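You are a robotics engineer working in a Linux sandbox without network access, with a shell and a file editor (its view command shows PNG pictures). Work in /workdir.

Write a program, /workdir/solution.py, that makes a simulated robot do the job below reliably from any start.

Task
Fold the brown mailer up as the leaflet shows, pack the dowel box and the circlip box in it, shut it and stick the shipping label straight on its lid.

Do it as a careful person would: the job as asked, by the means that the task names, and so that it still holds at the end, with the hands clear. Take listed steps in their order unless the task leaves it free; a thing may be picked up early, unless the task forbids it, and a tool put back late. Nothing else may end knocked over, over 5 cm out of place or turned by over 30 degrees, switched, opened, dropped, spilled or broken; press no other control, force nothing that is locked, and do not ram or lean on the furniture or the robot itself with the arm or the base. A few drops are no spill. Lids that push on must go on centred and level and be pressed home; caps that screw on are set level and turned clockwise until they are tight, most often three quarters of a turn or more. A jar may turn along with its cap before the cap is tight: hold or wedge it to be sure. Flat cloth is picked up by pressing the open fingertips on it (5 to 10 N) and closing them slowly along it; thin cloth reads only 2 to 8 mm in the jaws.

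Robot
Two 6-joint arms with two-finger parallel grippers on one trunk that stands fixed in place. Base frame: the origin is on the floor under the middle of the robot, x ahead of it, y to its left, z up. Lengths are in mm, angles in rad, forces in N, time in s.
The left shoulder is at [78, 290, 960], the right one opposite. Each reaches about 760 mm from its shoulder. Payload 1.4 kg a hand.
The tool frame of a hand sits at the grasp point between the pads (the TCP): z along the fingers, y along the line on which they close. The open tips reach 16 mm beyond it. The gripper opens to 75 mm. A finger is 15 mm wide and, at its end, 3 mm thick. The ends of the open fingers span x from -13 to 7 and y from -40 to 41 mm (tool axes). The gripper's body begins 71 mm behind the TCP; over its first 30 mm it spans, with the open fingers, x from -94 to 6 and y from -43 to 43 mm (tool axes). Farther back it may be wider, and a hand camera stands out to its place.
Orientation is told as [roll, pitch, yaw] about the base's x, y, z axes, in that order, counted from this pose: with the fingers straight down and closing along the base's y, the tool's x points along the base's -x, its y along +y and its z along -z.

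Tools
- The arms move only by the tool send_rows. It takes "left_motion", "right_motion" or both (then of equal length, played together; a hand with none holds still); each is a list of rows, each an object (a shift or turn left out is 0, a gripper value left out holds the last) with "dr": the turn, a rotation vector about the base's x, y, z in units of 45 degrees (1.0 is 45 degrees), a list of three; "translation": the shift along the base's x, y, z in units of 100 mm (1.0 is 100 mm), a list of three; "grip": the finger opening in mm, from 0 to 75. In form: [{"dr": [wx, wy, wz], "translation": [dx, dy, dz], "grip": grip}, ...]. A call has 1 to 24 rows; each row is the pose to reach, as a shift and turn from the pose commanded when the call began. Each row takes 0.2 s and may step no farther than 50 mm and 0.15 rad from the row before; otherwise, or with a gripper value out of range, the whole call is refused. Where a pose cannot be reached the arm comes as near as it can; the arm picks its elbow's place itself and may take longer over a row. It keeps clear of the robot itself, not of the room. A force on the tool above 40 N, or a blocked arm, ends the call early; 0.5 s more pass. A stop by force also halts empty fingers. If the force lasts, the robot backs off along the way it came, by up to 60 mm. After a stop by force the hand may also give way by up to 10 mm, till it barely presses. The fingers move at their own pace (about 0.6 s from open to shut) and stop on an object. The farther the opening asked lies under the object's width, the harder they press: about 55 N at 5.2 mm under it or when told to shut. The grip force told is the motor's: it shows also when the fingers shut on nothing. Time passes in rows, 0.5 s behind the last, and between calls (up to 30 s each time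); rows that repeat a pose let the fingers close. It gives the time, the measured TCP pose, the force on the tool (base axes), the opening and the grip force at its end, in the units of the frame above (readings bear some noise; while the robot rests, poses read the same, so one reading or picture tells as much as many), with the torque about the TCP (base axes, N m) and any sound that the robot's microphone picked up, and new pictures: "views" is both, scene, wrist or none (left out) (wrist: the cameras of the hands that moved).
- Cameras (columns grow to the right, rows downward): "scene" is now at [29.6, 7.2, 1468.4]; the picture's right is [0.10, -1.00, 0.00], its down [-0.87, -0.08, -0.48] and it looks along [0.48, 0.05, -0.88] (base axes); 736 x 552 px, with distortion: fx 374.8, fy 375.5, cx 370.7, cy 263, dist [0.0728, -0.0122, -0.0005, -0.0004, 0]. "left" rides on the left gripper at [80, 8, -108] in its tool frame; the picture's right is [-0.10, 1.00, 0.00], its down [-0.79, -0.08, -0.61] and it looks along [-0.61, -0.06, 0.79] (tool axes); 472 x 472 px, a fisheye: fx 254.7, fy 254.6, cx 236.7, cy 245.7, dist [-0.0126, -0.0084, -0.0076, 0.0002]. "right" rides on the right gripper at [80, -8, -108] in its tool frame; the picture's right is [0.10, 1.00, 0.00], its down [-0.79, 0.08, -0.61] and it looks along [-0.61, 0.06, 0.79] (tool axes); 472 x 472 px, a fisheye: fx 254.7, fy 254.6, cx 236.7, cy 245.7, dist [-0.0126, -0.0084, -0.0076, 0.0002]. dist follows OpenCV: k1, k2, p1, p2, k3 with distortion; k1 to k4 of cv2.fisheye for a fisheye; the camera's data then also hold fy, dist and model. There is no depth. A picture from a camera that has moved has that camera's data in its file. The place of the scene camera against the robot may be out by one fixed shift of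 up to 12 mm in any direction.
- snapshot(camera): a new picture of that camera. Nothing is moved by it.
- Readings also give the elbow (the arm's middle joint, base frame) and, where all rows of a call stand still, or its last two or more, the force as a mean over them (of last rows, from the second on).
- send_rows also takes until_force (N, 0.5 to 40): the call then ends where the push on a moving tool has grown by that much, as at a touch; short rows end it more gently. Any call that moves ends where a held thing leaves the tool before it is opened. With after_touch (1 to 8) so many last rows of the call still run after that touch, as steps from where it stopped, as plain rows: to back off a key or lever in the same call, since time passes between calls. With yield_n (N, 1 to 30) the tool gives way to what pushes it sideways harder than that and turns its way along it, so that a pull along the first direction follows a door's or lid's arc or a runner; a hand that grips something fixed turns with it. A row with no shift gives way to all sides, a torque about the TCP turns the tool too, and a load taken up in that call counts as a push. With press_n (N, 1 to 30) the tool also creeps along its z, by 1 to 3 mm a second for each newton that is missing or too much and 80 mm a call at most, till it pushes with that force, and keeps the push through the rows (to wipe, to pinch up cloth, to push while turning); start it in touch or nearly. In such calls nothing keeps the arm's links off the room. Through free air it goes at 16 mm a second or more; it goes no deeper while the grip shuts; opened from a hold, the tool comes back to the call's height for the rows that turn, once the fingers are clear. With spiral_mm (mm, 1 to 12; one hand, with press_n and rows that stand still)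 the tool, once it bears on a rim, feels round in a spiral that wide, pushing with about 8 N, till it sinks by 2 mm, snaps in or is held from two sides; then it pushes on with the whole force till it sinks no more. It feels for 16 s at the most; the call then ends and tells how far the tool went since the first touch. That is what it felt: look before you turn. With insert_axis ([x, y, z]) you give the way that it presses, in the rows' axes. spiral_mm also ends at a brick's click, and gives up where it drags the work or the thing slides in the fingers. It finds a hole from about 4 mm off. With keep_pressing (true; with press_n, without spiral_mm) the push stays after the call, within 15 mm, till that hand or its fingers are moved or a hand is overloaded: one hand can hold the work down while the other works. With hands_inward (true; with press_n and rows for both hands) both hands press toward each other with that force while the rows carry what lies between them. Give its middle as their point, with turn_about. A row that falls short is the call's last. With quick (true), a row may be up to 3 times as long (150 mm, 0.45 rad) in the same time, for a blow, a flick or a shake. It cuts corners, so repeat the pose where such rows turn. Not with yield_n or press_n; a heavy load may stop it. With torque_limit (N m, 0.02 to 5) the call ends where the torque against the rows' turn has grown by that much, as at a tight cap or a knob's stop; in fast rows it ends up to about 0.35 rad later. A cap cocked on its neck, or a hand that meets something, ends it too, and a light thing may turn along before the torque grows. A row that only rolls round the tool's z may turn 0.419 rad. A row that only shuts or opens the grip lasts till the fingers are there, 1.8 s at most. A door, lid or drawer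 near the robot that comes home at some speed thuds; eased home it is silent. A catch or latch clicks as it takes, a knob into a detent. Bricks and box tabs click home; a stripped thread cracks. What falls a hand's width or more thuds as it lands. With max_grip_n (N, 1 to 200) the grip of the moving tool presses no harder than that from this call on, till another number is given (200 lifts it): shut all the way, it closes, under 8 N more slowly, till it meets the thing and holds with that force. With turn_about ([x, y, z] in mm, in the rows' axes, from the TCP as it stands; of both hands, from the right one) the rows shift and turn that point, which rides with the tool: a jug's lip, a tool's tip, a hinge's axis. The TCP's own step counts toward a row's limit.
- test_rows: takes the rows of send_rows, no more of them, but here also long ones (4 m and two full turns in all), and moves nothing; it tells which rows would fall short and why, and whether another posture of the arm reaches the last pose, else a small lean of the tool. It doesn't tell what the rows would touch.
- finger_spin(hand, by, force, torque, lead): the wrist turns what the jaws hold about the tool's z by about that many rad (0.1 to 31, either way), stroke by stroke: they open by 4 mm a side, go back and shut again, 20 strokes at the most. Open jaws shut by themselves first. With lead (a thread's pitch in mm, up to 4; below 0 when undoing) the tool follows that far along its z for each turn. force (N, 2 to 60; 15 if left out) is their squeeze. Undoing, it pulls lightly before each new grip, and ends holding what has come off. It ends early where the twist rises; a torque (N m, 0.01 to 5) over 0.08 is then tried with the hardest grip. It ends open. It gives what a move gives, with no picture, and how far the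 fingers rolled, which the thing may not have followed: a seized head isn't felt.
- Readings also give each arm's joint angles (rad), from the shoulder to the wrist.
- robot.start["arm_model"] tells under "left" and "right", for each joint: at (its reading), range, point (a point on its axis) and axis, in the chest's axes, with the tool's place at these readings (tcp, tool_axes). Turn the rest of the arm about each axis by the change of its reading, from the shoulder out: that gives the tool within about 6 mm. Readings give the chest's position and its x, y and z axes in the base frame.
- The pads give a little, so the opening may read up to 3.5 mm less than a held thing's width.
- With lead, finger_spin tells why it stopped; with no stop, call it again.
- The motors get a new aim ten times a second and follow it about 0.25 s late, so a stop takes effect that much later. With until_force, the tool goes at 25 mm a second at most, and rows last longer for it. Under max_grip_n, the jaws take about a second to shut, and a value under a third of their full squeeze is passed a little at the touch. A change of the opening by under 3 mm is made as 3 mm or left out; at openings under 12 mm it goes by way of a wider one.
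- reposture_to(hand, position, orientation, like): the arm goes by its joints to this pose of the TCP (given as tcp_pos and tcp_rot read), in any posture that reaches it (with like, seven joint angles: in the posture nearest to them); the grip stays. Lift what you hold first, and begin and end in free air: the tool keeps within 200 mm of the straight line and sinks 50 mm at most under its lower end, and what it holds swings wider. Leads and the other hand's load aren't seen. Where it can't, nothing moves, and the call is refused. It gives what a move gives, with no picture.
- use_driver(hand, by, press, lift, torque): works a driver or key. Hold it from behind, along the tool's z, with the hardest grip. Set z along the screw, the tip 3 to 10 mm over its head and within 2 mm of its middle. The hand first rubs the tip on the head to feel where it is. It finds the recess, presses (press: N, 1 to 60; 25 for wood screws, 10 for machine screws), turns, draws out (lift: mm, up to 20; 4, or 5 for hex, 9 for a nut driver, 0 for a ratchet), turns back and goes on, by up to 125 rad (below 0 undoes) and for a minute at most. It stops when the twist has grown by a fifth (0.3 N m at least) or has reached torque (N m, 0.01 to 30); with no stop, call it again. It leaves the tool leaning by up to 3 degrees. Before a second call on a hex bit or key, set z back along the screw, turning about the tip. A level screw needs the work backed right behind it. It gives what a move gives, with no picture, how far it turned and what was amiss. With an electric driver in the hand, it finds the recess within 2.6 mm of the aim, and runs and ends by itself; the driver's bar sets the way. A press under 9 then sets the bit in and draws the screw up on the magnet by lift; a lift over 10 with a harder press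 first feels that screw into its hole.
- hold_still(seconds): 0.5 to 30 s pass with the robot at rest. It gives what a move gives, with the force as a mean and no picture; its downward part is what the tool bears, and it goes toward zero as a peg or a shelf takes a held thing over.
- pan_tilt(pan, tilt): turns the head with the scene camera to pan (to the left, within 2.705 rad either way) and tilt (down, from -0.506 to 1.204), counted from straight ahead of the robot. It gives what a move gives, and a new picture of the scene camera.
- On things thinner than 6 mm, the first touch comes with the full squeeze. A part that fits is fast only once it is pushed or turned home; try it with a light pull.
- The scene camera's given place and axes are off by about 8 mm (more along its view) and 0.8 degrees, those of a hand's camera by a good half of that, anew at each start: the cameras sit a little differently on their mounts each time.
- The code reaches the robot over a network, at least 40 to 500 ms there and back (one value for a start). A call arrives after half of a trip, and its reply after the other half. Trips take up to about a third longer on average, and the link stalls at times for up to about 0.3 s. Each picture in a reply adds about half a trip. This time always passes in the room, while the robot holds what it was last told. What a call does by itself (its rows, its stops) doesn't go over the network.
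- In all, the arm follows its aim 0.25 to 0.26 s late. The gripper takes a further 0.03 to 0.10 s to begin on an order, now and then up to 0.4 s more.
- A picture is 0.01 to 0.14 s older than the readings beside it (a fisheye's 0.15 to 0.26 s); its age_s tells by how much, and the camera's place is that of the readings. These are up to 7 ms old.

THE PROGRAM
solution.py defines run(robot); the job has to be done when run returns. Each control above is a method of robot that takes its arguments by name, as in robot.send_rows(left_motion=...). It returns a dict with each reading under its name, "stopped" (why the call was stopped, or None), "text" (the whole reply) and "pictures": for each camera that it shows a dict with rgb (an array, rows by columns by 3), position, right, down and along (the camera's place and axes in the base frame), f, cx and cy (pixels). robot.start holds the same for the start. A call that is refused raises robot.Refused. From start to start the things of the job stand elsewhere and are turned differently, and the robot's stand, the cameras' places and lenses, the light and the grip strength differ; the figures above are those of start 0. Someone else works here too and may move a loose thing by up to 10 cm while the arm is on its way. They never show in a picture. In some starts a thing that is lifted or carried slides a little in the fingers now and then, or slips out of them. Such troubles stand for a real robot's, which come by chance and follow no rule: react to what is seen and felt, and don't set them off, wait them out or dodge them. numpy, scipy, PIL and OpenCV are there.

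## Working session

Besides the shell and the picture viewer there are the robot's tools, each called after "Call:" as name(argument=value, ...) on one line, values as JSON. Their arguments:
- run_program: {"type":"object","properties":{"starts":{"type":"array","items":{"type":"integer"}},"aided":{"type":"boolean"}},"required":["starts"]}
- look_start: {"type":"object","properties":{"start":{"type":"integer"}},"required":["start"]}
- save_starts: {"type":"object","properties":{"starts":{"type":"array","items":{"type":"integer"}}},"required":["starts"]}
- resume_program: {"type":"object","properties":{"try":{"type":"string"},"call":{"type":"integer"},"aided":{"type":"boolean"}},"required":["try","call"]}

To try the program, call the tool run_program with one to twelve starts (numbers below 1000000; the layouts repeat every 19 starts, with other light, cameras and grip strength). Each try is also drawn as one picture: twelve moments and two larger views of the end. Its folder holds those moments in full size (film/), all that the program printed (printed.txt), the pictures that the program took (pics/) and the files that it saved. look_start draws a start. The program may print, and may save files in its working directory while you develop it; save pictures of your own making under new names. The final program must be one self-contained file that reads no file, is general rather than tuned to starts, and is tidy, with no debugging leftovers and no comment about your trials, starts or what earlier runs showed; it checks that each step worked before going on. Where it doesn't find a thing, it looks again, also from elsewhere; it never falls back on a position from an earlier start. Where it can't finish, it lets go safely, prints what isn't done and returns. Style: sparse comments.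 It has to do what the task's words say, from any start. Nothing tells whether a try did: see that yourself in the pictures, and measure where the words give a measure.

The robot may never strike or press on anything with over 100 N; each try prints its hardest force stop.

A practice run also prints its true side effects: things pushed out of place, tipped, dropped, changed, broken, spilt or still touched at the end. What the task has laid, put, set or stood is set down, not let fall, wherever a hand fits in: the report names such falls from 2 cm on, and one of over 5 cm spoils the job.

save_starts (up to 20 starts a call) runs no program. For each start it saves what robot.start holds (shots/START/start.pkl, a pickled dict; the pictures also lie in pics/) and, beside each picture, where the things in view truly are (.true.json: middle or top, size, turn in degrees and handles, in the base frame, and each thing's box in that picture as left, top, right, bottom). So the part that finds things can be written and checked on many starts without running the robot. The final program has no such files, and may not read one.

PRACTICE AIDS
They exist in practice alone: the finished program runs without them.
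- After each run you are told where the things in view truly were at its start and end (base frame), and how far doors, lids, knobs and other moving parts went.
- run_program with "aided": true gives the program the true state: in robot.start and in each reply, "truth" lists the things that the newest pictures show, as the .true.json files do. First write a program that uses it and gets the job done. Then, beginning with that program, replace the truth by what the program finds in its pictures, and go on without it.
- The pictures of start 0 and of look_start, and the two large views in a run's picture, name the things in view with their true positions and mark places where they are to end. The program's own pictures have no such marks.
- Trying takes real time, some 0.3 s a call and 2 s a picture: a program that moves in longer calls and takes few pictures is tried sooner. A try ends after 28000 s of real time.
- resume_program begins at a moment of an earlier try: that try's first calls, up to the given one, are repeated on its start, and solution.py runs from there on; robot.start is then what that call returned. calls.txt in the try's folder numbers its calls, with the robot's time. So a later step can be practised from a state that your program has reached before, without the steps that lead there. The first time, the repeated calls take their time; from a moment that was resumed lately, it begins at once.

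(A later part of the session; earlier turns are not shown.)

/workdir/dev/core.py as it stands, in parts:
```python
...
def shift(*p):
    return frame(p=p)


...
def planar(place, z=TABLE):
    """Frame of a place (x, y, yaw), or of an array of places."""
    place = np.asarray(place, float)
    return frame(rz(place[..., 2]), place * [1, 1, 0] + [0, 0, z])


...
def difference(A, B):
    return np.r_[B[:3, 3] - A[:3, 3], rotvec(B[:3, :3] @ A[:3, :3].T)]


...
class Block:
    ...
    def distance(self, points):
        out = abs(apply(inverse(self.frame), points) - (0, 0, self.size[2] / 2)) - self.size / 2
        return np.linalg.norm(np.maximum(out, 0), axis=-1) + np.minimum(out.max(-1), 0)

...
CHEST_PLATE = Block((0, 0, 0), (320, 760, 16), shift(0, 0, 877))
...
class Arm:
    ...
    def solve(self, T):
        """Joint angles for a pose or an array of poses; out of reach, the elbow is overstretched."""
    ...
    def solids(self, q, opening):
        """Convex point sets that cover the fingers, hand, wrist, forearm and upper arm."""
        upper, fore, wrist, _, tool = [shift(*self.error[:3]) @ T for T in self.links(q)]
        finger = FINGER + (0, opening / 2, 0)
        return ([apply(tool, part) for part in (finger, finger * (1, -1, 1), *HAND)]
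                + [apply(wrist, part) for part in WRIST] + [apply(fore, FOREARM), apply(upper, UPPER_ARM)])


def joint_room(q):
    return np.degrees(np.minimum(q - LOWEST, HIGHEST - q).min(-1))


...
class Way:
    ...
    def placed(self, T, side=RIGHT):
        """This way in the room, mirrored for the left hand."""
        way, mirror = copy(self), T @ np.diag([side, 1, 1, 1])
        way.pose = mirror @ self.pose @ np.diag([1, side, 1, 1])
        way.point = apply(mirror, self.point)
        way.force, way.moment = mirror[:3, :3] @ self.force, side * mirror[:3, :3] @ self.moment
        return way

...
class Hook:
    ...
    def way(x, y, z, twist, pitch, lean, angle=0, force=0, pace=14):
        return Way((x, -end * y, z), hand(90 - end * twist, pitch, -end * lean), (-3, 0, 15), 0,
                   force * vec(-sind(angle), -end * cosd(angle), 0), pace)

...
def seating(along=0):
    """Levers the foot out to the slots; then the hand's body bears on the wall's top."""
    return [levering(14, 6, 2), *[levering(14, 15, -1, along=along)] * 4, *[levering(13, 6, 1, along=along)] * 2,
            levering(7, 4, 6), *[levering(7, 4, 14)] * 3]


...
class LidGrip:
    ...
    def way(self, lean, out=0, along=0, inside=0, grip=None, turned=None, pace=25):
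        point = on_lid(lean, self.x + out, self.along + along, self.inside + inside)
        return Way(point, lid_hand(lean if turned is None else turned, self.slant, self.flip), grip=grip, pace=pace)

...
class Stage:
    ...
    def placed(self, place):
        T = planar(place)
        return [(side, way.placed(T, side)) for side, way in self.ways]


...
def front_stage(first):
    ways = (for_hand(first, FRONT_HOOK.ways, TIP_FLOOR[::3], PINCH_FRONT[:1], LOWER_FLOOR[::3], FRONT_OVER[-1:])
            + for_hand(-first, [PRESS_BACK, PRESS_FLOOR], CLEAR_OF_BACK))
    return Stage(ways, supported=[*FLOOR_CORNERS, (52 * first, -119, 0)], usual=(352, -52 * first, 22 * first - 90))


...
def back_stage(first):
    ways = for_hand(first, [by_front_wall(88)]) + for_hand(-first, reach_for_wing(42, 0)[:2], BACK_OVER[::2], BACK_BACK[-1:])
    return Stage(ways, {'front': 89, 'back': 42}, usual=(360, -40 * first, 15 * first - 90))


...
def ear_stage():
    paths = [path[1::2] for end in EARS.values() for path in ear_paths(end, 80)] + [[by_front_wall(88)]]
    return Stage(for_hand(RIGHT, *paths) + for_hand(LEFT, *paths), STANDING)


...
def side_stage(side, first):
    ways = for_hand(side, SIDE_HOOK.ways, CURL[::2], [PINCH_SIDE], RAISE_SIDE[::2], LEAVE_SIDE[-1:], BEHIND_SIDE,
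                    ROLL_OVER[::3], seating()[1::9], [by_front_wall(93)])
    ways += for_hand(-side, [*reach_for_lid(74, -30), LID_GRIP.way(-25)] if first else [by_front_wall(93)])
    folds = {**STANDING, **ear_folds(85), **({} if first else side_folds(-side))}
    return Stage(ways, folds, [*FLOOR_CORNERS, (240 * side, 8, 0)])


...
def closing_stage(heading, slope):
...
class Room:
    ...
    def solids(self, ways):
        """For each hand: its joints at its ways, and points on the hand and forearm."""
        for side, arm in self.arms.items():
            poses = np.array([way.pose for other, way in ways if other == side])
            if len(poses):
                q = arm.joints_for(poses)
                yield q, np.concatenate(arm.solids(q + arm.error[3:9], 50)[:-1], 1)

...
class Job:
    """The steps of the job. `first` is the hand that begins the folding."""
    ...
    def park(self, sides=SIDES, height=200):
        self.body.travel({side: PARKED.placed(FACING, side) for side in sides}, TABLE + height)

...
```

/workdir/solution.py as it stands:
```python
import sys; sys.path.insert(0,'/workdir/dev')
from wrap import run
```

```bash
cd /workdir && cat src/h_plan.py; sed -n 318,338p src/i_job.py
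```

```text
# ---------------------------------------------------------------- planning

FLOOR_CORNERS = cuboid((-88, 88), (-54, 54), [0])
STANDING = {'front': 86, 'back': 80, 'lid': -30}
STANDING_SIZES = ((0, (180, 112, 66)), (85, (260, 60, 160)), (115, (150, 50, 205)))
BLANK_ENDS = np.array([(125, 10, 0), (-125, 10, 0)])
DRAG_SPOTS = [vec(x * side, y, CARD) for side in SIDES
              for x, y in ((0, -80), (0, 170), (0, 225), (125, 10), (165, 0), (95, -82), (95, 85), (65, 170))]


def for_hand(side, *paths):
    return [(side, way) for path in paths for way in path]


class Stage:
    """What a stretch of the work asks of the mailer's place: ways, room for the card, table under some points."""

    def __init__(self, ways, folds=(), supported=FLOOR_CORNERS, usual=(380, 0, -90)):
        self.ways, self.supported, self.usual = ways, supported, vec(*usual)
        self.card = apply(inverse(planar((0, 0, 0))), np.vstack(Mailer((0, 0, 0), folds).outlines(1))[::3])

    def placed(self, place):
        T = planar(place)
        return [(side, way.placed(T, side)) for side, way in self.ways]


def side_folds(side, outer=90, top=88, inner=91):
    return {('outer', side): outer, ('top', side): top, ('inner', side): inner}


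def ear_folds(angle, sides=SIDES):
    return {(ear, side): angle for ear in EARS for side in sides}


FOLDED = {**STANDING, **ear_folds(90), **side_folds(RIGHT), **side_folds(LEFT)}


@cache
def front_stage(first):
    ways = (for_hand(first, FRONT_HOOK.ways, TIP_FLOOR[::3], PINCH_FRONT[:1], LOWER_FLOOR[::3], FRONT_OVER[-1:])
            + for_hand(-first, [PRESS_BACK, PRESS_FLOOR], CLEAR_OF_BACK))
    return Stage(ways, supported=[*FLOOR_CORNERS, (52 * first, -119, 0)], usual=(352, -52 * first, 22 * first - 90))


@cache
def back_stage(first):
    ways = for_hand(first, [by_front_wall(88)]) + for_hand(-first, reach_for_wing(42, 0)[:2], BACK_OVER[::2], BACK_BACK[-1:])
    return Stage(ways, {'front': 89, 'back': 42}, usual=(360, -40 * first, 15 * first - 90))


@cache
def ear_stage():
    paths = [path[1::2] for end in EARS.values() for path in ear_paths(end, 80)] + [[by_front_wall(88)]]
    return Stage(for_hand(RIGHT, *paths) + for_hand(LEFT, *paths), STANDING)


@cache
def side_stage(side, first):
    ways = for_hand(side, SIDE_HOOK.ways, CURL[::2], [PINCH_SIDE], RAISE_SIDE[::2], LEAVE_SIDE[-1:], BEHIND_SIDE,
                    ROLL_OVER[::3], seating()[1::9], [by_front_wall(93)])
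    ways += for_hand(-side, [*reach_for_lid(74, -30), LID_GRIP.way(-25)] if first else [by_front_wall(93)])
    folds = {**STANDING, **ear_folds(85), **({} if first else side_folds(-side))}
    return Stage(ways, folds, [*FLOOR_CORNERS, (240 * side, 8, 0)])


def aside_stage(side):
    return Stage(for_hand(side, [by_front_wall(93)]), FOLDED, usual=(360, 130, -90))


def closing_stage(heading, slope):
    packing = [box_grasp(size).placed(planar(place, CARD)) for size, _, place in BOXES.values()]
    labelling = [laying_label(heading, slope)[1], *leaving_label(heading, slope)[::2]]
    ways = for_hand(RIGHT, packing, WINGS[RIGHT][0], WINGS[RIGHT][1][2::3], REACH_TUCK, SWEEP_TUCK[::3],
                    STEER_DOWN[::4], [PRESS_LID, dab(0, 25)])
    ways += for_hand(LEFT, reach_for_lid(90, -27), WINGS[LEFT][0], WINGS[LEFT][1][2::3], LEAVE_HALF[1:], REACH_BACK,
                     [BACKSTOP], [way.placed(np.eye(4), LEFT) for way in labelling])
    return Stage(ways, FOLDED, usual=(388, 10, -96))


class Room:
    """What stands on the table, and the choice of places and ways that keep clear of it."""

    def __init__(self, arms, table, leaflet, label):
        self.arms, (self.front, self.right), self.leaflet = arms, table, leaflet
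        self.feeder = Block((*apply(label.frame, (0, 31, 0))[:2], label.place[2]), (120, 144, FEEDER_TOP), np.eye(4))
        self.blocks, self.places = [self.leaflet, self.feeder], {}

    def avoid(self, boxes):
        """From now on the mailer's places also keep clear of these boxes."""
        self.blocks, self.places = [self.leaflet, self.feeder, *boxes], {}

    def solids(self, ways):
        """For each hand: its joints at its ways, and points on the hand and forearm."""
        for side, arm in self.arms.items():
            poses = np.array([way.pose for other, way in ways if other == side])
            if len(poses):
                q = arm.joints_for(poses)
                yield q, np.concatenate(arm.solids(q + arm.error[3:9], 50)[:-1], 1)

    def strain(self, ways, blocks=None):
        """Shortfalls of joint room and of clearance; one is slight."""
        parts = [[]]
        for q, points in self.solids(ways):
            parts += [(11 - joint_room(q)) / 4, (50 - np.degrees(q[:, 2])) / 9,
                      (35 - CHEST_PLATE.distance(points).min(1)) / 7]
            parts += [(28 - block.distance(points).min(1)) / 8 for block in blocks or self.blocks]
        return np.maximum(np.concatenate(parts), 0)

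    def inside(self, points):
        return np.minimum(points[..., 0] - self.front, points[..., 1] - self.right)

    def misfit(self, place, stage):
        card = apply(planar(place), stage.card)
        clear = [block.distance(card).min() for block in self.blocks]
        clear.append(self.inside(apply(planar(place), stage.supported)).min())
        return np.r_[self.strain(stage.placed(place)), np.maximum(22 - vec(*clear), 0) / 4,
                     (place - stage.usual) / (60, 60, 10)]

    def cost(self, place, stage):
        return float((self.misfit(place, stage) ** 2).sum())

    def suits(self, place, goal, stage):
        off = abs(offset(place, goal))
        return (off < (7, 7, 2.5)).all() or (off < (25, 25, 7)).all() and (
            self.cost(place, stage) < self.cost(goal, stage) + 3)

    def refined(self, place, stage):
        return least_squares(self.misfit, place, x_scale=(10, 10, 2), args=(stage,), max_nfev=25).x

    def best_place(self, stage):
        """Starts from the usual place and, where that ends badly, from the best of some others."""
        def cost(place):
            return self.cost(place, stage)

        if stage not in self.places:
            places = [self.refined(stage.usual, stage)]
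            if cost(places[0]) > 10:
                others = sorted(stage.usual + cuboid((-60, -20, 20), range(-160, 81, 40), (-15, 0, 15)), key=cost)
                places += [self.refined(place, stage) for place in others[:3]]
            self.places[stage] = min(places, key=cost)
        return self.places[stage]

    def label_grasp(self, label):
        """Heading and slope of the hand that takes the label, the slope to lay it with, and the stage for that."""
        options = []
        for heading in range(-30, 41, 10):
            def taking(slope):
                ways = [way.placed(label.frame) for way in taking_label(heading, slope)]
                return (self.strain(for_hand(LEFT, ways), [self.leaflet]) ** 2).sum() + ((slope - 26) / 5) ** 2

            take = min(range(18, 41, 2), key=taking)
            for lay in (30, 37, 44):
                stage = closing_stage(heading, lay)
                cost = taking(take) + self.cost(self.best_place(stage), stage) + (heading / 15) ** 2 + lay / 12
                options.append((cost, heading, take, lay, stage))
        return min(options, key=lambda option: option[0])[1:]

    def swept(self, stages, places):
        """Points low over the table that the mailer or a hand will pass."""
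        points = []
        for stage, place in zip(stages, places):
            points += [apply(planar(place), stage.card)]
            points += [solid.reshape(-1, 3) for _, solid in self.solids(stage.placed(place))]
        points = np.vstack(points)
        return points[points[:, 2] < TABLE + 45]

    def reach_cost(self, ways, others):
        return float((self.strain(for_hand(RIGHT, ways), [self.leaflet, self.feeder, *others]) ** 2).sum() / 2)

    def grasp_cost(self, box, grasp, others):
        return self.reach_cost([grasp.placed(box.frame).but(height * UP) for height in (0, 35, 70, 100)], others)

    def is_far(self, box):
        return np.hypot(*(box.place[:2] - self.arms[RIGHT].base[:2])) > 525

    def best_grasp(self, box, others, pitches=(PACKING_PITCH,)):
        """Its cost, the box turned to suit it, and the grasp."""
        options = product((box, box.changed(by=(0, 0, 180))), [box_grasp(box.size, pitch) for pitch in pitches])
        return min(((self.grasp_cost(*option, others), *option) for option in options), key=lambda option: option[0])

    def pull(self, box):
        """Shut fingers, leaning toward the shoulder, get behind a far box and draw it nearer."""
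        toward = box.frame[:3, 3] - self.arms[RIGHT].base
        heading = np.degrees(np.arctan2(toward[1], toward[0]))
        T = planar((*box.place[:2], heading - 90))
        depth = apply(inverse(T), box.outlines()[0])[:, 1].max()
        way = Way((0, depth + 16, 5), hand(90, 0, -38), (-3, 0, 15), 0, pace=10)
        nearer = np.hypot(*toward[:2]) - 490
        return [way.but(by).placed(T) for by in (35 * UP, TCP, (0, -16 - nearer, 0), (0, -nearer, 35))]

    def parking(self, box, grasp, others, swept):
        """A near place for a box out of the way, from which it can be packed, and its cost."""
        tree, options = cKDTree(swept[:, :2]), []
        for x, y, yaw in product(range(200, 600, 20), range(-500, -80, 20), (90, 135, 180, 225)):
            spot = box.changed(by=vec(x, y, yaw) - box.place)
            rim = spot.outlines()[0][::4]
            clear = min(tree.query(rim[:, :2])[0].min() - 10, self.inside(rim).min() + 15,
                        *(block.distance(rim).min() for block in (self.leaflet, *others)))
            if not self.is_far(spot):
                options.append((max(35 - clear, 0) + np.linalg.norm((spot.place - box.place)[:2]) / 60, spot))
        options.sort(key=lambda option: option[0])
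        return min(((cost + self.grasp_cost(spot, grasp, others) + self.best_grasp(spot, others)[0], spot)
                    for cost, spot in options[:120]), key=lambda option: option[0])

    def route(self, place, goal):
        """Places for the blank on its way to the goal, a stroke apart, where it touches nothing."""
        places = []
        for _ in range(12):
            far = np.linalg.norm(apply(planar(goal), BLANK_ENDS) - apply(planar(place), BLANK_ENDS), axis=1).max()
            if far <= 65:
                break
            place = between(place, goal, 1 / np.ceil(far / 65))
            place = self.refined(place, Stage([], usual=place))
            places.append(place)
        return places + [goal]

    def drag_stroke(self, place, end):
        """Ways for both hands that press on the blank and slide it to that place; they slip by a third."""
        def stroke(side, spot):
            middle = apply(planar(place), (0, 60, 0))
            angle, move = offset(place, end)[2], apply(planar(end), (0, 60, 0)) - middle
            points = [middle + move * t + rz(angle * t) @ (apply(planar(place), spot) - middle)
                      for t in np.linspace(0, 1.45, 5)]
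            turn = rz(-90) @ hand(50 * side, -20)
            return pushing([Way(point, turn, grip=0, force=-6 * UP, pace=14) for point in points], 3)

        options = []
        for spots in permutations(DRAG_SPOTS[:8] + DRAG_SPOTS[11:], 2):
            paths = {side: stroke(side, spot) for side, spot in zip(SIDES, spots)}
            apart = min((b.point - a.point)[1] for a, b in zip(*paths.values()))
            if apart > 150:
                ways = [(side, way) for side in SIDES for way in paths[side][::4]]
                edge = min(self.inside(way.point) for _, way in ways)
                middle = np.linalg.norm(np.mean(spots, 0)[:2] - (0, 50))
                cost = ((self.strain(ways) ** 2).sum() + max(20 - edge, 0) + (max(220 - apart, 0) / 40) ** 2
                        + (middle / 40) ** 2 + (max(abs(spot[0]) for spot in spots) > 150))
                options.append((cost, paths))
        return min(options, key=lambda option: option[0])[1]


def between(place, goal, t):
    """A place on the way to the goal, turning about the middle of the blank."""
    yaw = place[2] + offset(place, goal)[2] * t
    middle = apply(planar(place), (0, 60, 0)) * (1 - t) + apply(planar(goal), (0, 60, 0)) * t
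    return vec(*(middle - rz(yaw) @ (0, 60, 0))[:2], yaw)


        self.move(side, hook.pick)
        if self.lag(side, hook.pick[-1]) @ hook.out > -14:
            self.move(side, hook.walk)
            if self.lag(side, hook.walk[-1]) @ hook.out > -14:
                return True
        self.move(side, [hook.above.but(30 * UP)])
        return False

    def raise_front(self):
        side = self.first
        self.rest(side)
        self.press(-side, PRESS_BACK)
        for _ in range(6):
            self.look({'back': 3})
            if self.hook(side, FRONT_HOOK):
                self.move(side, TIP_FLOOR, wait=1)
                if self.pinch(side, PINCH_FRONT):
                    break
            self.rest(side)
        else:
            raise Unfinished('the front wall could not be lifted')
```

```bash
cd /workdir && cat src/g_paths.py
```

```text
# ---------------------------------------------------------------- paths in the mailer's frame

FRONT_CREASE, BACK_CREASE, SIDE_CREASE = vec(0, -54, 1.5), vec(0, 54, 1.5), vec(88, 0, 1.5)
LID_CREASE = vec(0, 54, 62.5)
OUT = vec(1, 0, 0)
HEIGHT = 63.0


def forth(angle):
    return vec(0, -cosd(angle), sind(angle))


def back(angle):
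    return vec(0, cosd(angle), sind(angle))


def aside(angle):
    return vec(cosd(angle), 0, sind(angle))


def hand(yaw, pitch, roll=0):
    """At no turn the fingers point down and close along X, with the camera toward the front."""
    return rz(90 + yaw) @ ry(pitch) @ rx(roll) @ DOWN


def banked(bank, pitch=-20):
    return ry(bank) @ hand(0, pitch)


def pad(opening, finger=1):
    return TIP + (0, finger * opening / 2, 0)


FACING = planar((0, 0, -90))
PARKED = Way((440, 230, 260), hand(0, 0), TCP, 75, pace=45)
LOOKS = [Way(point, hand(*turn), TCP, 75, pace=45) for point, turn in (
    ((117, 281, 114), (-7, -1, 5)), ((190, 313, 130), (54, -39, 33)), ((156, 413, 148), (92, -5, 12)),
    ((195, 375, 127), (123, -38, -33)), ((149, 345, 143), (87, -5, -35)))]
REST = Way((195, -10, 140), hand(65, -28), pace=45)


class Hook:
    """Lifts the edge of a flat flap by the friction of one pad, then works that pad under it."""

    def __init__(self, crease, direction, reach, yaw, finger, opening, lift, push):
        self.edge = lambda angle: crease + direction(angle) * reach
        corner, out = vec(-13, finger * opening / 2, 13), direction(0)

        def turn(t, twist=0):
            return hand(yaw - finger * (7 - 5 * t - twist), 16 - 34 * t, -finger * (12 + 4 * t))

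        start = Way(self.edge(0), turn(0), corner, opening, pace=20)
        self.above = start.but(7 * out + 12 * UP)
        self.land = [start.but(7 * out - UP, pace=5), start.but(7 * out, force=-6.8 * UP, pace=7)]
        self.pick = [start.but(force=-out * push * part - UP * down)
                     for part, down in ((0.5, 8), (1, 8), (1, 6.8), (1, 3.2))]
        self.pick += [start.but(self.edge(lift * t) - self.edge(0),
                                force=direction(lift * t + 90) * t - direction(lift * t) * push)
                      for t in (0.1, 0.35, 0.65, 1)]
        turns = [turn(t) for t in (0.2, 0.4, 0.6, 0.8, 1)] + [turn(1, 6), turn(1, 11)]
        self.walk = [Way(self.edge(lift), R, corner, opening, self.pick[-1].force, 20) for R in turns]
        self.out = out
        self.ways = [self.above, self.land[-1], self.pick[-1], self.walk[-1]]


# Front and back wall. The floor is tipped up by its front edge, the front wall is
# pinched and the floor let down again, which breaks the front crease.

FRONT_HOOK = Hook(vec(52, 54, 0), forth, 168.5, 90, 1, 30, 6.5, 7)
PRESS_BACK = Way((15, 92, 3), hand(88, -33, 18), grip=0, force=-18 * UP)
CLEAR_OF_BACK = [Way((170, 110, 130), hand(80, -25)), Way((230, 40, 150), hand(70, -25))]
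PRESS_FLOOR = Way((62, 32, 3), hand(85, -33, 12), grip=0, force=-20 * UP)


def by_front_wall(angle):
    return Way(FRONT_CREASE + 52 * OUT + 40.5 * forth(angle), hand(90, -38, angle - 90), pace=25)


def leave_front(angle):
    way = by_front_wall(angle)
    return [way, way.but(grip=12), way.but(grip=28), way.but(45 * UP)]


def tipping(angle):
    t = np.clip((angle - 28) / 42, 0, 1)
    force = 2 * forth(angle + 90) - forth(angle) * np.interp(angle, (10, 25, 50, 80), (6, 4, 3, 0))
    return Way(FRONT_HOOK.edge(angle) - UP * np.clip((angle - 30) * 0.3, 0, 13),
               hand(99 - 9 * t, -18 - 14 * t, 12 * t - 16), (7, 15, 7), force=force, pace=20)


def pinching(point, turn, openings=(30, 15, 3)):
    """Shuts or opens the jaws with the outer pad standing still."""
    return [Way(point, turn, pad(gap), 0 if gap == 3 else gap) for gap in openings]


TIP_FLOOR = [tipping(angle) for angle in (10, 14, 18, 22, 28, 36, 44, 52, 60, 70, 80, 92)]
PINCH_FRONT = pinching(FRONT_HOOK.edge(92) - 22 * UP, hand(90, -32))
LOWER_FLOOR = [Way(BACK_CREASE + 52 * OUT + 108 * forth(angle) + 41 * UP, hand(90, -32), pace=12,
                   force=-UP * np.interp(angle, (0, 30, 70, 90), (3, 3, 5, 2)))
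               for angle in (80, 70, 60, 50, 40, 30, 20, 10, 3, 0)]


def front_push(angle, force, pace):
    return Way(FRONT_CREASE + 52 * OUT + 42 * forth(angle) - 2 * forth(angle + 90),
               hand(90, -30, -np.clip((angle - 90) / 2, 0, 15)), pad(30), force=force, pace=pace)


FRONT_OVER = (pinching((52, -55.5, 44), hand(90, -30), (3, 16, 30))
              + [front_push(a, forth(a + 90) * f, 15) for a, f in ((90, 3), (105, 4.5), (120, 5.5), (135, 6.5))]
              + [front_push(145, (0, 4.5, -9), 8), front_push(152, (0, 4.5, -15), 8), front_push(157, (0, 5, -22), 8)])
FRONT_BACK = [front_push(a, forth(a + 90) * f, 25) for a, f in ((135, 4), (115, 2), (95, 0))]
REGRIP_FRONT = pinching((52, -57, 42), hand(90, -38, -2))


def by_wing(wall, lid, away=0, grip=None, force=(0, 0, 0), pace=12):
    """Pinches the lid beside its wing; both angles count from the table."""
    point = BACK_CREASE + 76 * OUT + 61 * back(wall) + 86 * back(lid)
    point = point + away * (86 * OUT + 5 * back(lid))
    return Way(point, rx(max(lid, 60) - 90) @ hand(90, -50), TCP, grip, force, pace)


def reach_for_wing(wall, lid):
    """Beside the leaning lid, onto it, and then up with it while the jaws shut."""
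    return [by_wing(wall, wall + lid, 1, 70, pace=40), by_wing(wall, wall + lid, 0, 70, pace=40),
            by_wing(wall + 10, wall + lid + 10, grip=45), by_wing(60, 60, grip=20), by_wing(60, 60, grip=0)]


BACK_OVER = [by_wing(wall, lid, force=(0, y, z)) for wall, lid, y, z in (
    (70, 70, -3, -3), (85, 85, -2.5, -5), (97, 97, -1.5, -7),
    (110, 98, -3.5, -13), (125, 96, -1, -16), (138, 94, 1, -16), (149, 92, 2, -20))]
BACK_BACK = ([by_wing(wall, lid, force=-f * UP) for wall, lid, f in ((140, 90, 10), (120, 80, 6), (100, 68, 3))]
             + [by_wing(88, 60, force=-2 * UP)] * 2 + [by_wing(88, 60, grip=20), by_wing(88, 60, grip=60),
                                                       by_wing(88, 60, 1, 60, pace=25)])


def ear_paths(end, wall):
    """Shut fingertips push the front (-1) or back (1) ear in: approach, push, return."""
    leaning = shift(*BACK_CREASE) @ frame(rx(min(wall - 80, 0))) @ shift(*-BACK_CREASE)

    def way(x, y, z, twist, pitch, lean, angle=0, force=0, pace=14):
        return Way((x, -end * y, z), hand(90 - end * twist, pitch, -end * lean), (-3, 0, 15), 0,
                   force * vec(-sind(angle), -end * cosd(angle), 0), pace)

    if end < 0:
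        near = [(178, -40, 70, 0, -30, 10), (168, -88, 26, 0, -30, 6), (142, -104, 20, 0, -30, 0),
                (114, -100, 18, 0, -30, 0)]
        push = [(116, -78, 17, 0, -30, 0, -20, 0.5), (123, -55, 16, 0, -30, 0, 20, 1), (122, -35, 14, 0, -30, 0, 50, 1)]
    else:
        near = [(155, -60, 95, 0, -33, 25), (140, -78, 58, 0, -33, 25), (128, -86, 32, 0, -33, 25)]
        push = [(126, -68, 32, 0, -33, 20, 5, 1), (123, -53, 25, 0, -35, 5, 25, 1), (120, -36, 15, 0, -33, -3, 50, 1)]
    push += [(112, -22, 13, -10, -30, 0, 75, 1), (92, -19, 12, -20, -33, 12, 100, 1),
             (76, -19, 12, -25, -33, 22, 120, 1), (64, -25, 12, -25, -33, 22, 135, 1.5),
             (57, -30, 12, -25, -33, 22, 145, 1.5), (54, -35, 12, -25, -33, 22, 155, 1.5)]
    leave = [(60, -22, 14, -25, -33, 22), (76, -13, 45, -20, -33, 18), (100, -5, 85, -10, -33, 12)]
    return [[way(*w, pace=pace).placed(leaning) for w in path] for path, pace in ((near, 30), (push, 14), (leave, 25))]


EARS = {'back ear': 1, 'front ear': -1}

# Side walls. The inner wall is hooked, pinched and pulled up, then rolled over the ears by one
# finger, squeezed against the outer wall and slid down till its tabs click.

SIDE_HOOK = Hook(vec(88, 8, 0), aside, 127.5, 0, -1, 36, 8.5, 6)
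CURL = [Way((x, -10, z), banked(bank), pad(36, -1), force=(-f, 0, f / 5), pace=10)
        for x, z, bank, f in ((209, 13, 22, 5), (205, 17, 30, 4), (198, 22, 35, 3), (188, 27, 35, 3), (178, 30, 35, 3))]


def by_inner_wall(outer, inner, grip=None, force=0, depth=22, pace=12):
    point = SIDE_CREASE + (0, -10, 0) + 61.5 * aside(outer) + 6.5 * aside((outer + inner) / 2) + depth * aside(inner)
    return Way(point, banked(90 - inner), TIP, grip, force * aside(outer + 90), pace)


def rolling(x, z, bank, opening, force=(0, 0, 0), y=-10, pitch=-20, pace=14):
    return Way((x, y, z), banked(bank, pitch), pad(opening), opening, force, pace)


def astride(z, grip, pace=12):
    return Way((84, 22, z), banked(-4, -48), TIP, grip, pace=pace)


def levering(z, push, down, grip=None, along=0):
    """Astride the doubled wall and banked inward, so that one fingertip pushes the inner wall's foot out."""
    gap, lever = 12 + push / 9, 62 - z
    return Way((80.5 + gap / 2, 22, z), banked(np.degrees((9.4 - gap) / lever), -48), TIP, grip, (0, along, -down), 5,
               (0, -push * lever, 0))


def seating(along=0):
    """Levers the foot out to the slots; then the hand's body bears on the wall's top."""
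    return [levering(14, 6, 2), *[levering(14, 15, -1, along=along)] * 4, *[levering(13, 6, 1, along=along)] * 2,
            levering(7, 4, 6), *[levering(7, 4, 14)] * 3]


def rocking(along):
    """Frees a wall's top that has caught on the corner of the held wall or on an ear."""
    return [levering(7, 4, 14, along=along * part) for part in (-0.5, -1, -1, -1, -1, 0, 0.5, 0.5, 0.5, 0)]


PINCH_SIDE = by_inner_wall(8, 55, 0, depth=30, pace=6)
RAISE_SIDE = [by_inner_wall(a, b, force=3.5) for a, b in ((25, 58), (37, 64), (50, 72), (65, 80), (80, 88), (92, 96))]
LEAVE_SIDE = [by_inner_wall(75, 85), by_inner_wall(58, 72), by_inner_wall(58, 72, 10), by_inner_wall(58, 72, 30),
              by_inner_wall(58, 72, 30, depth=80, pace=20)]
BEHIND_SIDE = [rolling(185, 128, 25, 62, pace=25), rolling(182, 80, 25, 62, pace=25)]
ROLL_OVER = [rolling(x, z, bank, opening, force * aside(angle), pace=pace) for x, z, bank, opening, angle, force, pace in (
    (155, 85, 35, 70, 160, 0.5, 14), (125, 93, 43, 75, 175, 1, 14), (95, 95, 46, 75, 195, 1.5, 14),
    (69, 92, 43, 75, 220, 2.5, 12), (52, 83, 32, 68, 245, 3, 8), (42, 66, 13, 55, 265, 3, 8))]
ROLL_DOWN = [rolling(x, z, bank, opening, y=y, pitch=pitch, pace=7) for x, z, bank, opening, y, pitch in (
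    (40, 52, 6, 51, -5, -24), (46, 40, 0, 47, 2, -30), (56, 33, -5, 39, 10, -38), (66, 26, -5, 29, 20, -46))]
ROLL_AGAIN = [Way((x, -10, z), banked(bank), pad(opening, -1), opening, -force * OUT, 10)
              for x, z, bank, opening, force in ((150, 44, 45, 75, 0), (125, 46, 48, 75, 1), (105, 48, 48, 75, 2.5),
                                                 (91, 50, 45, 75, 4), (91, 50, 30, 66, 4), (91, 50, 13, 55, 4))]
SWING_SIDE = [astride(28, 20, 6), levering(29, 6, 0, 12.5), *[levering(29, 18, -1)] * 3]
SQUEEZE_SIDE = [astride(16, 20), *[astride(16, 0)] * 4, *[levering(16, 10, 0)] * 2, levering(16, 10, 0, 12.5)]
OFF_SIDE = [astride(14, None), astride(16, 26), astride(30, 26), Way((85, 0, 95), banked(0, -35), grip=26, pace=20)]


# The lid. Its lean counts from upright, toward the front. A flipped hand has its camera on top.

def on_lid(lean, x, along, inside=0):
    return LID_CREASE + rx(lean) @ (x, -inside, along)


def lid_hand(lean, slant, flip=1):
    return rx(lean) @ hand(90 * flip, -slant * flip)


class LidGrip:
    """A pinch on the lid that presses the mailer down through the back wall."""

    def __init__(self, x, along, slant, flip=1, inside=0):
        self.x, self.along, self.slant, self.flip, self.inside = x, along, slant, flip, inside

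    def way(self, lean, out=0, along=0, inside=0, grip=None, turned=None, pace=25):
        point = on_lid(lean, self.x + out, self.along + along, self.inside + inside)
        return Way(point, lid_hand(lean if turned is None else turned, self.slant, self.flip), grip=grip, pace=pace)

    def hold(self, lean, force):
        pose, foot = self.way(lean).pose, on_lid(lean, 0.6 * self.x, 0)
        return Way(foot, pose[:3, :3], apply(inverse(pose), foot), force=(0, -2, -force), pace=8)

    def leave(self, lean):
        return [self.way(lean, pace=10), self.way(lean, inside=6, grip=20), self.way(lean, inside=14, grip=60),
                self.way(lean, 165 - self.x, 40, 10, 60)]


LID_GRIP = LidGrip(62, 58, 55)
WING_GRIPS = {RIGHT: LidGrip(51, 56, 55, 1, 1.5), LEFT: LidGrip(51, 66, 50, -1, 1.5)}


def reach_for_lid(wall, lid):
    """Ways beside the lid and onto it, for those folds."""
    lean, behind = wall + lid - 90, 61 * (back(wall) - UP)
    return [LID_GRIP.way(lean + 5, out, along, grip=68, turned=max(lean + 20, -25)).but(behind)
            for out, along in ((103, 30), (0, 0))]


def wing_paths(grip):
    """The front finger gets behind a wing and sweeps it round onto the lid."""
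    def way(x, inside, opening, angle=0, force=0, pace=10):
        return Way(on_lid(0, x, grip.along, inside), lid_hand(0, grip.slant, grip.flip), pad(opening, grip.flip),
                   opening, force * vec(-sind(angle), -cosd(angle), 0), pace)

    near = [way(173, 10, 60, pace=30), way(158, -25, 60, pace=30), way(116, -22, 60, pace=30)]
    sweep = [(116, -2, 60, 0, 1), (114, 12, 60, 20, 3), (106, 26, 60, 45, 3.5), (92, 35, 60, 70, 3.5),
             (76, 37, 54, 95, 3), (62, 33, 40, 100, 2.5), (54, 26, 28, 90, 1.5), (51, 16, 18)]
    return near, [way(*w) for w in sweep]


def tucking(along, inside, opening, angle=0, force=0, x=15, pace=10):
    return Way(on_lid(0, x, 104.5 + along, inside), lid_hand(0, 42), pad(opening), opening,
               force * vec(0, -cosd(angle), -sind(angle)), pace)


def steering(lean, turned, reach, slant, force):
    """The open jaws span the crease between lid and tuck flap and keep it folded."""
    flap = lean - 58
    span = reach * cosd(turned - flap) / cosd(lean - turned)
    opening = reach * sind(turned - flap) + span * sind(lean - turned) + 4
    push = rx(lean) @ (0, -1, 0) * np.interp(lean, (0, 60), (2, 3.5)) * force / 5 + back(flap) * force
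    return Way(on_lid(lean, 15, 104.5 - span, -1.5), lid_hand(turned, slant), pad(opening, -1), opening, push, 7)


def on_top(lean, turned, opening, force=0, along=80, pace=6):
    return Way(on_lid(lean, 7.5, along, -1.5), lid_hand(turned, 30), pad(opening, -1), opening, -force * UP, pace)


WINGS = {side: wing_paths(grip) for side, grip in WING_GRIPS.items()}
REACH_TUCK = [tucking(25, -15, 68, x=130, pace=30), tucking(30, -20, 68, x=70, pace=30), tucking(36, -18, 68, pace=30)]
SWEEP_TUCK = [tucking(*w) for w in (
    (40, -4, 68, 0, 1), (41, 6, 68, 5, 7), (39, 15, 68, 20, 8.5), (30, 25, 68, 45, 7.5), (14, 33, 68, 75, 7.5),
    (-2, 36, 68, 92, 7.5), (-17, 35, 68, 95, 7.5), (-20, 33, 50, 95, 7), (-22, 31, 35, 95, 6))]
HALF_SHUT = (10.5, 21, 31.5, 42)
STEER_HALF = [steering(a, 0.3 * a, 36 - 0.06 * a, 42 - 0.15 * a, 5 - 0.05 * a) for a in HALF_SHUT]
LEAVE_HALF = [WING_GRIPS[LEFT].way(42, *w, pace=20) for w in (
    (0, 0, 0), (0, 0, 1.5, 12), (19, 4, 4.5, 20), (74, 19, -1.5, 24), (114, 19, -31.5, 24))]
BACKSTOP = Way((0, 59, 42), lid_hand(-12, 42), grip=0, pace=7)
REACH_BACK = [BACKSTOP.but((120, 26, 48)), BACKSTOP.but((30, 26, 15), pace=30), BACKSTOP.but((0, 20, 0), pace=30)]
STEER_DOWN = [steering(*w, 5) for w in ((44, 14, 33, 35), (52, 21, 32, 33), (58, 26, 30, 32), (65, 32, 29, 30),
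                                        (73, 38, 27, 30))]
TUCK_IN = [on_top(76, 30, 44, 3), on_top(82, 18, 50, 4)]
OFF_LID = [on_top(75, 18, 50, pace=25), on_top(55, 10, 50, pace=25)]
PRESS_LID = Way(on_lid(90, 7.5, 85, -1.5), lid_hand(0, 30), grip=0, force=-12 * UP)

# The boxes and the label.

BOXES = {'dowel box': ((85, 50, 17), 'green', (27, 6, -90)), 'circlip box': ((75, 45, 18), 'blue', (-33, 6, -90))}
PACKING_PITCH = -22
LABEL_SIZE, FEEDER_TOP, LABEL_SPOT = (60, 80, 0), 815.0, vec(20, 0, HEIGHT)
LAID = vec(19, 4, 1.5)        # where a label that will lie right is seen while its near end is still held up
WATCH = REST.but((10, 50, 0))


def box_grasp(size, pitch=PACKING_PITCH):
    """Across a box, in its frame; the camera is toward its X."""
    return Way((7, 0, size[2] - 11), rz(180) @ ry(pitch) @ DOWN, pace=8)


def label_hand(point, turn, grip=None, pace=6):
    """One finger above and one below the label; at no turn they point along it."""
    return Way(point, turn @ np.array([(-1, 0, 0), (0, 0, 1), (0, 1, 0)], float), (-3, 0, 14.5), grip, pace=pace)


def taking_label(heading, slope):
    return [label_hand((0, y, z), rz(heading) @ rx(-slope), grip, pace) for y, z, grip, pace in (
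        (-62, 25, 30, 30), (-55, 8, 30, 10), (-27, 0, 30, 10), (-27, 0, 0, 6),
        (-33, 12, 0, 6), (-55, 25, 0, 6), (-80, 60, 0, 10))]


def laying_label(heading, slope):
    """The label slopes along its length; its far end stays on the lid while the held end comes down."""
    ways = [label_hand(LABEL_SPOT + (0, 45, 0) + 70 * forth(angle), rx(-slope) @ rz(heading))
            for angle in np.linspace(slope + 6, 5, 5)]
    return [ways[0].but(25 * UP), *ways]


def leaving_label(heading, slope):
    way = laying_label(heading, slope)[-1].but(grip=8, pace=5)
    return [way, way.but((0, -12, 2)), way.but((0, -24, 6)), way.but((-50, -24, 45), pace=25)]


def dab(x, y, force=8):
    return Way(LABEL_SPOT + (x, y, 0), hand(90, -30, 12), grip=0, force=-force * UP)
```

```bash
cd /workdir && grep -n -i -B3 -A3 "robot's body" runs/103_start55/log.txt | cut -c1-330 | head -90; cat dev/wrap.py
```

```text
130-200 !! stopped in row 12 (left hand): the held thing left the tool; the commanded pose is now the measured one
131-201 !! heard: click, click
132-202 first_side/latch_side/seat_side L[-87.  22.   7.] lag[-3.  2.  3.] f[ 1. -1. 20.] g13.7 M337,134,-97 lwt=94 liw=86
133:203 !! left hand out of reach, approached as far as the arm can: row 1 (row 1: the arm would meet the robot's body; short by 6.0 mm and 0.017 rad)
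134:204 !! left hand out of reach, approached as far as the arm can: row 1 (row 1: the arm would meet the robot's body; short by 8.0 mm and 0.017 rad)
135:205 !! left hand out of reach, approached as far as the arm can: row 1 (row 1: the arm would meet the robot's body; short by 10.0 mm and 0.017 rad)
136:206 !! left hand out of reach, approached as far as the arm can: row 1 (row 1: the arm would meet the robot's body; short by 18.0 mm and 0.052 rad)
137-206 first_side/latch_side/seat_side L[-85.   0.  95.] lag[  0.  24. -86.] f[ 3. -0. 17.] g25.5 M337,135,-97 
138:207 !! left hand out of reach, approached as far as the arm can: row 1 (row 1: the arm would meet the robot's body; short by 35.0 mm and 0.0 rad)
139:208 !! left hand out of reach, approached as far as the arm can: row 1 (row 1: the arm would meet the robot's body; short by 38.0 mm and 0.105 rad)
140:209 !! left hand out of reach, approached as far as the arm can: row 1 (row 1: the arm would meet the robot's body; short by 25.0 mm and 0.122 rad)
141:210 !! left hand out of reach, approached as far as the arm can: row 1 (row 1: the arm would meet the robot's body; short by 24.0 mm and 0.14 rad)
142:211 !! left hand out of reach, approached as far as the arm can: row 1 (row 1: the arm would meet the robot's body; short by 20.0 mm and 0.122 rad)
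143:212 !! left hand out of reach, approached as far as the arm can: row 1 (row 1: the arm would meet the robot's body; short by 21.0 mm and 0.122 rad)
144:213 !! left hand out of reach, approached as far as the arm can: row 1 (row 1: the arm would meet the robot's body; short by 21.0 mm and 0.122 rad)
145-215   fit card [329. 134. -98.] share 0.99 err -8.1,-0.9,-0.9 bw=92(91) lid=-30(-27) [1]
146-215   fit card [329. 134. -98.] share 0.99 err -8.1,-0.9,-0.9 low=88(90) lwt=88(94) liw=91(85) lbe=90(90) lfe=90(90) bw=92(91) lid=-30(-27) [1]
147-215 == 7 the other side t=453 real=1141
# development wrapper: logs, truth comparison, state pickles for resuming
import sys,os,glob,pickle,time,inspect,json,types
import numpy as np, cv2
here=os.path.dirname(os.path.abspath(__file__))
import core
from core import *
np.set_printoptions(precision=0,suppress=True,linewidth=200)
CFG=json.load(open('/workdir/dev/cfg.json'))
class S: n=0; A={}; M=None; things={}; out=None; job=None; t0=time.time()
def log(*a):
    print(S.n,*a,file=S.out,flush=True)
def short(n): return ''.join(w[0] for w in n.split()[2:]) if n.count(' ')>2 else 'lid'
def where():
    return '/'.join(f.function for f in inspect.stack(0)[::-1] if f.filename.endswith('core.py') and f.function not in('move','send','call','<lambda>','<listcomp>','<dictcomp>'))[-46:]
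def truth_line():
    o=''
    if S.M is not None: o+='M%.0f,%.0f,%.0f'%tuple(S.M[:3])+(' z%.0f t%s'%tuple(S.M[3:]) if S.M[3]>742.5 else '')
    ch={k:v for k,v in S.A.items() if abs(v-S.P.get(k,0))>CFG.get('step',2.5)}; S.P.update(ch)
    return o+' '+' '.join(f'{k}={v:.0f}' for k,v in ch.items())
S.P={}
_call=Body.call
def call(self,control,**k):
    r=_call(self,control,**k); S.n+=1
    pickle.dump((S.n,control,{**{a:b for a,b in r.items() if a!='arm_model'},'pictures':{c:{**p,'rgb':cv2.imencode('.png',np.asarray(p['rgb']))[1]} for c,p in r['pictures'].items()}}),S.rep); S.rep.flush()
    print(S.n,*key(r),file=S.keys,flush=True)
    for t in r.get('truth',[]):
        if 'now' in t: S.A[short(t['name'])]=t['now']
        elif t['name']=='brown mailer': S.M=(*t['centre'][:2],t['yaw'],t['centre'][2],t['tilt'])
        elif 'centre' in t: S.things[t['name']]=t
    odd=[l for l in r['text'].split('\n') if l and not l.startswith(('time_s','left_','right_','chest','head','stops so far','left joints','right joints'))]
    if odd and control in('send_rows','hold_still'): log('!!',' | '.join(odd)[:230])
    return r
Body.call=call
_move=Body.move
def move(self,paths,wait=0,share=0.7):
    try: _move(self,paths,wait,share)
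    finally:
        w=where(); o=w
        if not w.endswith('travel'):
            R=S.job.mailer.frame[:3,:3] if S.job.mailer else np.eye(3)
            for side,p in paths.items():
                P=apply(inverse(S.job.mailer.frame),p[-1].point)
                o+=f" {'R' if side>0 else 'L'}{P} lag{R.T@self.lag(side,p[-1])} f{R.T@self.reading(side,'force')} g{self.gap(side):.1f}"
            log(o,truth_line())
Body.move=move
_view=Job.view
def view(self,side=None):
    v=_view(self,side); name=self.body.arms[side].name if side else 'scene'
    pic=dict(v.lens); pic['rgb']=cv2.imencode('.png',np.asarray(pic['rgb']))[1]
    r={k:x for k,x in self.body.reply.items() if k not in('pictures','arm_model')}
    pickle.dump(dict(pic=pic,name=name,reply=r,side=side,sight=self.sight,mailer=self.mailer,A=dict(S.A),M=S.M,things=dict(S.things),where=where()),open(f'v{S.n:03d}{name[0]}.pkl','wb'))
    return v
Job.view=view
NAMES={'front':'fw','back':'bw','lid':'lid','tuck':'tf'}
for s,c in((1,'r'),(-1,'l')): NAMES.update({('outer',s):c+'ow',('top',s):c+'wt',('inner',s):c+'iw',('front ear',s):c+'fe',('back ear',s):c+'be',('wing',s):c+'lw'})
_fit=core.fit_shape
def fit(views,shape,doubts=(),reach=14):
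    m,share=_fit(views,shape,doubts,reach); o=f'  fit {shape.ink} {m.place} share {share:.2f}'
    if shape.ink=='card' and S.M is not None:
        e=wrapped(m.place-S.M[:3]); o+=' err %.1f,%.1f,%.1f '%tuple(e)+' '.join(f'{NAMES[k]}={m.folds[k]:.0f}({S.A.get(NAMES[k],0):.0f})' for k in dict(doubts))
    for n,ink in(('dowel box','green'),('circlip box','blue'),('shipping label','paper')):
        if shape.ink==ink and n in S.things:
            t=S.things[n]; c=m.frame[:3,3]; o+=' err %.1f,%.1f,%.1f'%(c[0]-t['centre'][0],c[1]-t['centre'][1],wrapped(np.degrees(np.arctan2(m.frame[1,0],m.frame[0,0]))-t['yaw'],180))
    log(o,f'[{len(views)}]'); return m,share
core.fit_shape=fit
_lk=core.likeness
def lk(v,m):
    x=_lk(v,m)
    if 'shut_lid' in where() or 'label_on' in where(): log('  like',m.folds.get('lid'),m.folds.get('tuck'),round(x))
    return x
core.likeness=lk
_look=Job.look
def look(self,*a,**k):
    if CFG.get('wrist') and not getattr(S,'dry',0):
        for side in self.body.holds: self.view(side)
    return _look(self,*a,**k)
Job.look=look
def key(r): return np.r_[r['left_joint angles'],r['right_joint angles'],r['time_s']*.001]
class Proxy:
    def __init__(s,robot,replies): s.robot,s.replies,s.Refused=robot,replies,robot.Refused
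    def __getattr__(s,name):
        def f(**k):
            if s.replies:
                n,c,r=s.replies.pop(0); assert c==name,(n,c,name)
                if not s.replies: log('-- live from here')
                return {**r,'pictures':{c:{**p,'rgb':cv2.imdecode(p['rgb'],1)} for c,p in r['pictures'].items()}}
            return getattr(s.robot,name)(**k)
        return f
def stream(f):
    with open(f,'rb') as h:
        while True:
            try: yield pickle.load(h)
            except EOFError: return
def variant():
    for k in range(99):
        try: os.mkdir(f'/tmp/variant/{k}'); return k
        except FileExistsError: pass
def run(robot):
    S.out=open('log.txt','w'); S.rep=open('replies.pkl','wb'); S.keys=open('keys.txt','w'); job=S.job=Job(robot); begin=0
    if CFG.get('patch'): exec(open(CFG['patch']).read(),globals())
    if robot.start['time_s']>0:
        best=(9,None,0); want=key(robot.start)
        for d in sorted(glob.glob('/workdir/runs/*'))[::-1][:40]:
            cand=[(abs(np.loadtxt(f)-want).max(),d,pickle.load(open(f[:-3]+'pkl','rb'))['n']) for f in glob.glob(d+'/state*.key') if abs(np.loadtxt(f)-want).max()<1e-3]
            if os.path.exists(d+'/keys.txt') and os.path.getsize(d+'/keys.txt'):
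                K=np.loadtxt(d+'/keys.txt',ndmin=2); e=abs(K[:,1:]-want).max(1); cand.append((e.min(),d,int(K[e.argmin(),0])))
            for c in cand:
                if c[0]<best[0]-1e-7: best=c
        _,d,n=best
        st=max((s for s in (pickle.load(open(f,'rb')) for f in sorted(glob.glob(d+'/state*.pkl'))) if s['n']<=n),key=lambda s:(s['n'],s['step']))
        robot=Proxy(robot,[x for x in stream(d+'/replies.pkl') if st['n']<x[0]<=n] if n>st['n'] else [])
        job=S.job=st['job']; job.body.robot=robot; begin=st['step']; S.n=st['n']; S.A,S.M,S.things=st['truth']
        log('restored',best); globals().get('restored',lambda job:None)(job)
    for i,(name,step) in list(enumerate(job.steps()))[begin:CFG.get('until',99)]:
        job.body.robot=None; rep=job.body.reply; job.body.reply={**rep,'pictures':{}}
        pickle.dump(dict(job=job,step=i,n=S.n,truth=(S.A,S.M,S.things)),open(f'state{i:02d}.pkl','wb')); np.savetxt(f'state{i:02d}.key',key(rep)); job.body.robot=robot
        log('==',i,name,'t=%.0f real=%.0f'%(rep['time_s'],time.time()-S.t0))
        try: step()
        except (Unfinished,robot.Refused) as e:
            log('FAILED',e); print('FAILED',i,name,e,'call',S.n)
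            if not getattr(S,'dry',0):
                for side in (None,1,-1): job.view(side)
            return
    log('== end',' '.join(f'{k}={v:.0f}' for k,v in S.A.items()),{k:(t['centre'],t.get('yaw'),t.get('tilt')) for k,t in S.things.items() if 'lead' not in k},'t=%.0f real=%.0f'%(job.body.reply['time_s'],time.time()-S.t0)); print('end')
```

```bash
cd /workdir && cat > dev/probe_body.py <<'EOF'
import sys; sys.path.insert(0,'/workdir/dev')
import pickle, numpy as np
from core import *
def run(robot):
    job=Job(robot); body=job.body; job.park()
    rng=np.random.default_rng(0); out=[]
    stages=[front_stage(1),front_stage(-1),back_stage(1),back_stage(-1),ear_stage(),side_stage(1,True),side_stage(-1,True),side_stage(1,False),side_stage(-1,False),closing_stage(0,37)]
    n=0
    while n<260:
        st=stages[rng.integers(len(stages))]; side,way=st.ways[rng.integers(len(st.ways))]
        if n%4==0: side,way=rng.choice([1,-1]),seating()[rng.integers(10)]
        side=int(side); arm=body.arms[side]
        y,yaw=rng.uniform(-140,140),rng.uniform(-110,-70)
        poses=[way.placed(planar((x,y,yaw)),side).pose for x in np.arange(400,400-23*8,-8)]
        q=arm.solve(np.array(poses)); ok=joint_room(q)>1
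        if not ok[0]: continue
        k=len(ok) if ok.all() else int(np.argmin(ok))
        pts=np.concatenate(arm.solids(q[:k],30)[:-1],1)
        if CHEST_PLATE.distance(pts).min()>55 and np.degrees(q[:k,2]).max()<158: continue
        poses=[shift(60,0,120)@poses[0]]+poses[:k]
        rows=[]
        for T in poses:
            d=difference(body.aims[side],T); rows.append({'translation':(d[:3]/100).tolist(),'dr':(d[3:]/(np.pi/4)).tolist()})
        try: r=robot.test_rows(**{arm.name+'_motion':rows}); text=r['text']
        except robot.Refused as e: text='REFUSED '+str(e)
        out.append((side,poses,text)); n+=1
    pickle.dump(out,open('probe.pkl','wb'))
    for o in out[:6]: print(o[2][:400])
EOF
cp dev/probe_body.py solution.py; grep -h -o "the arm would meet[^;]*\|arm would[^;]*" runs/*/log.txt | sort | uniq -c; grep -l "robot's body" runs/*/log.txt
```

```text
     21 the arm would meet the other arm
     14 the arm would meet the robot's body
runs/086_start0/log.txt
runs/086_start9/log.txt
runs/103_start55/log.txt
```

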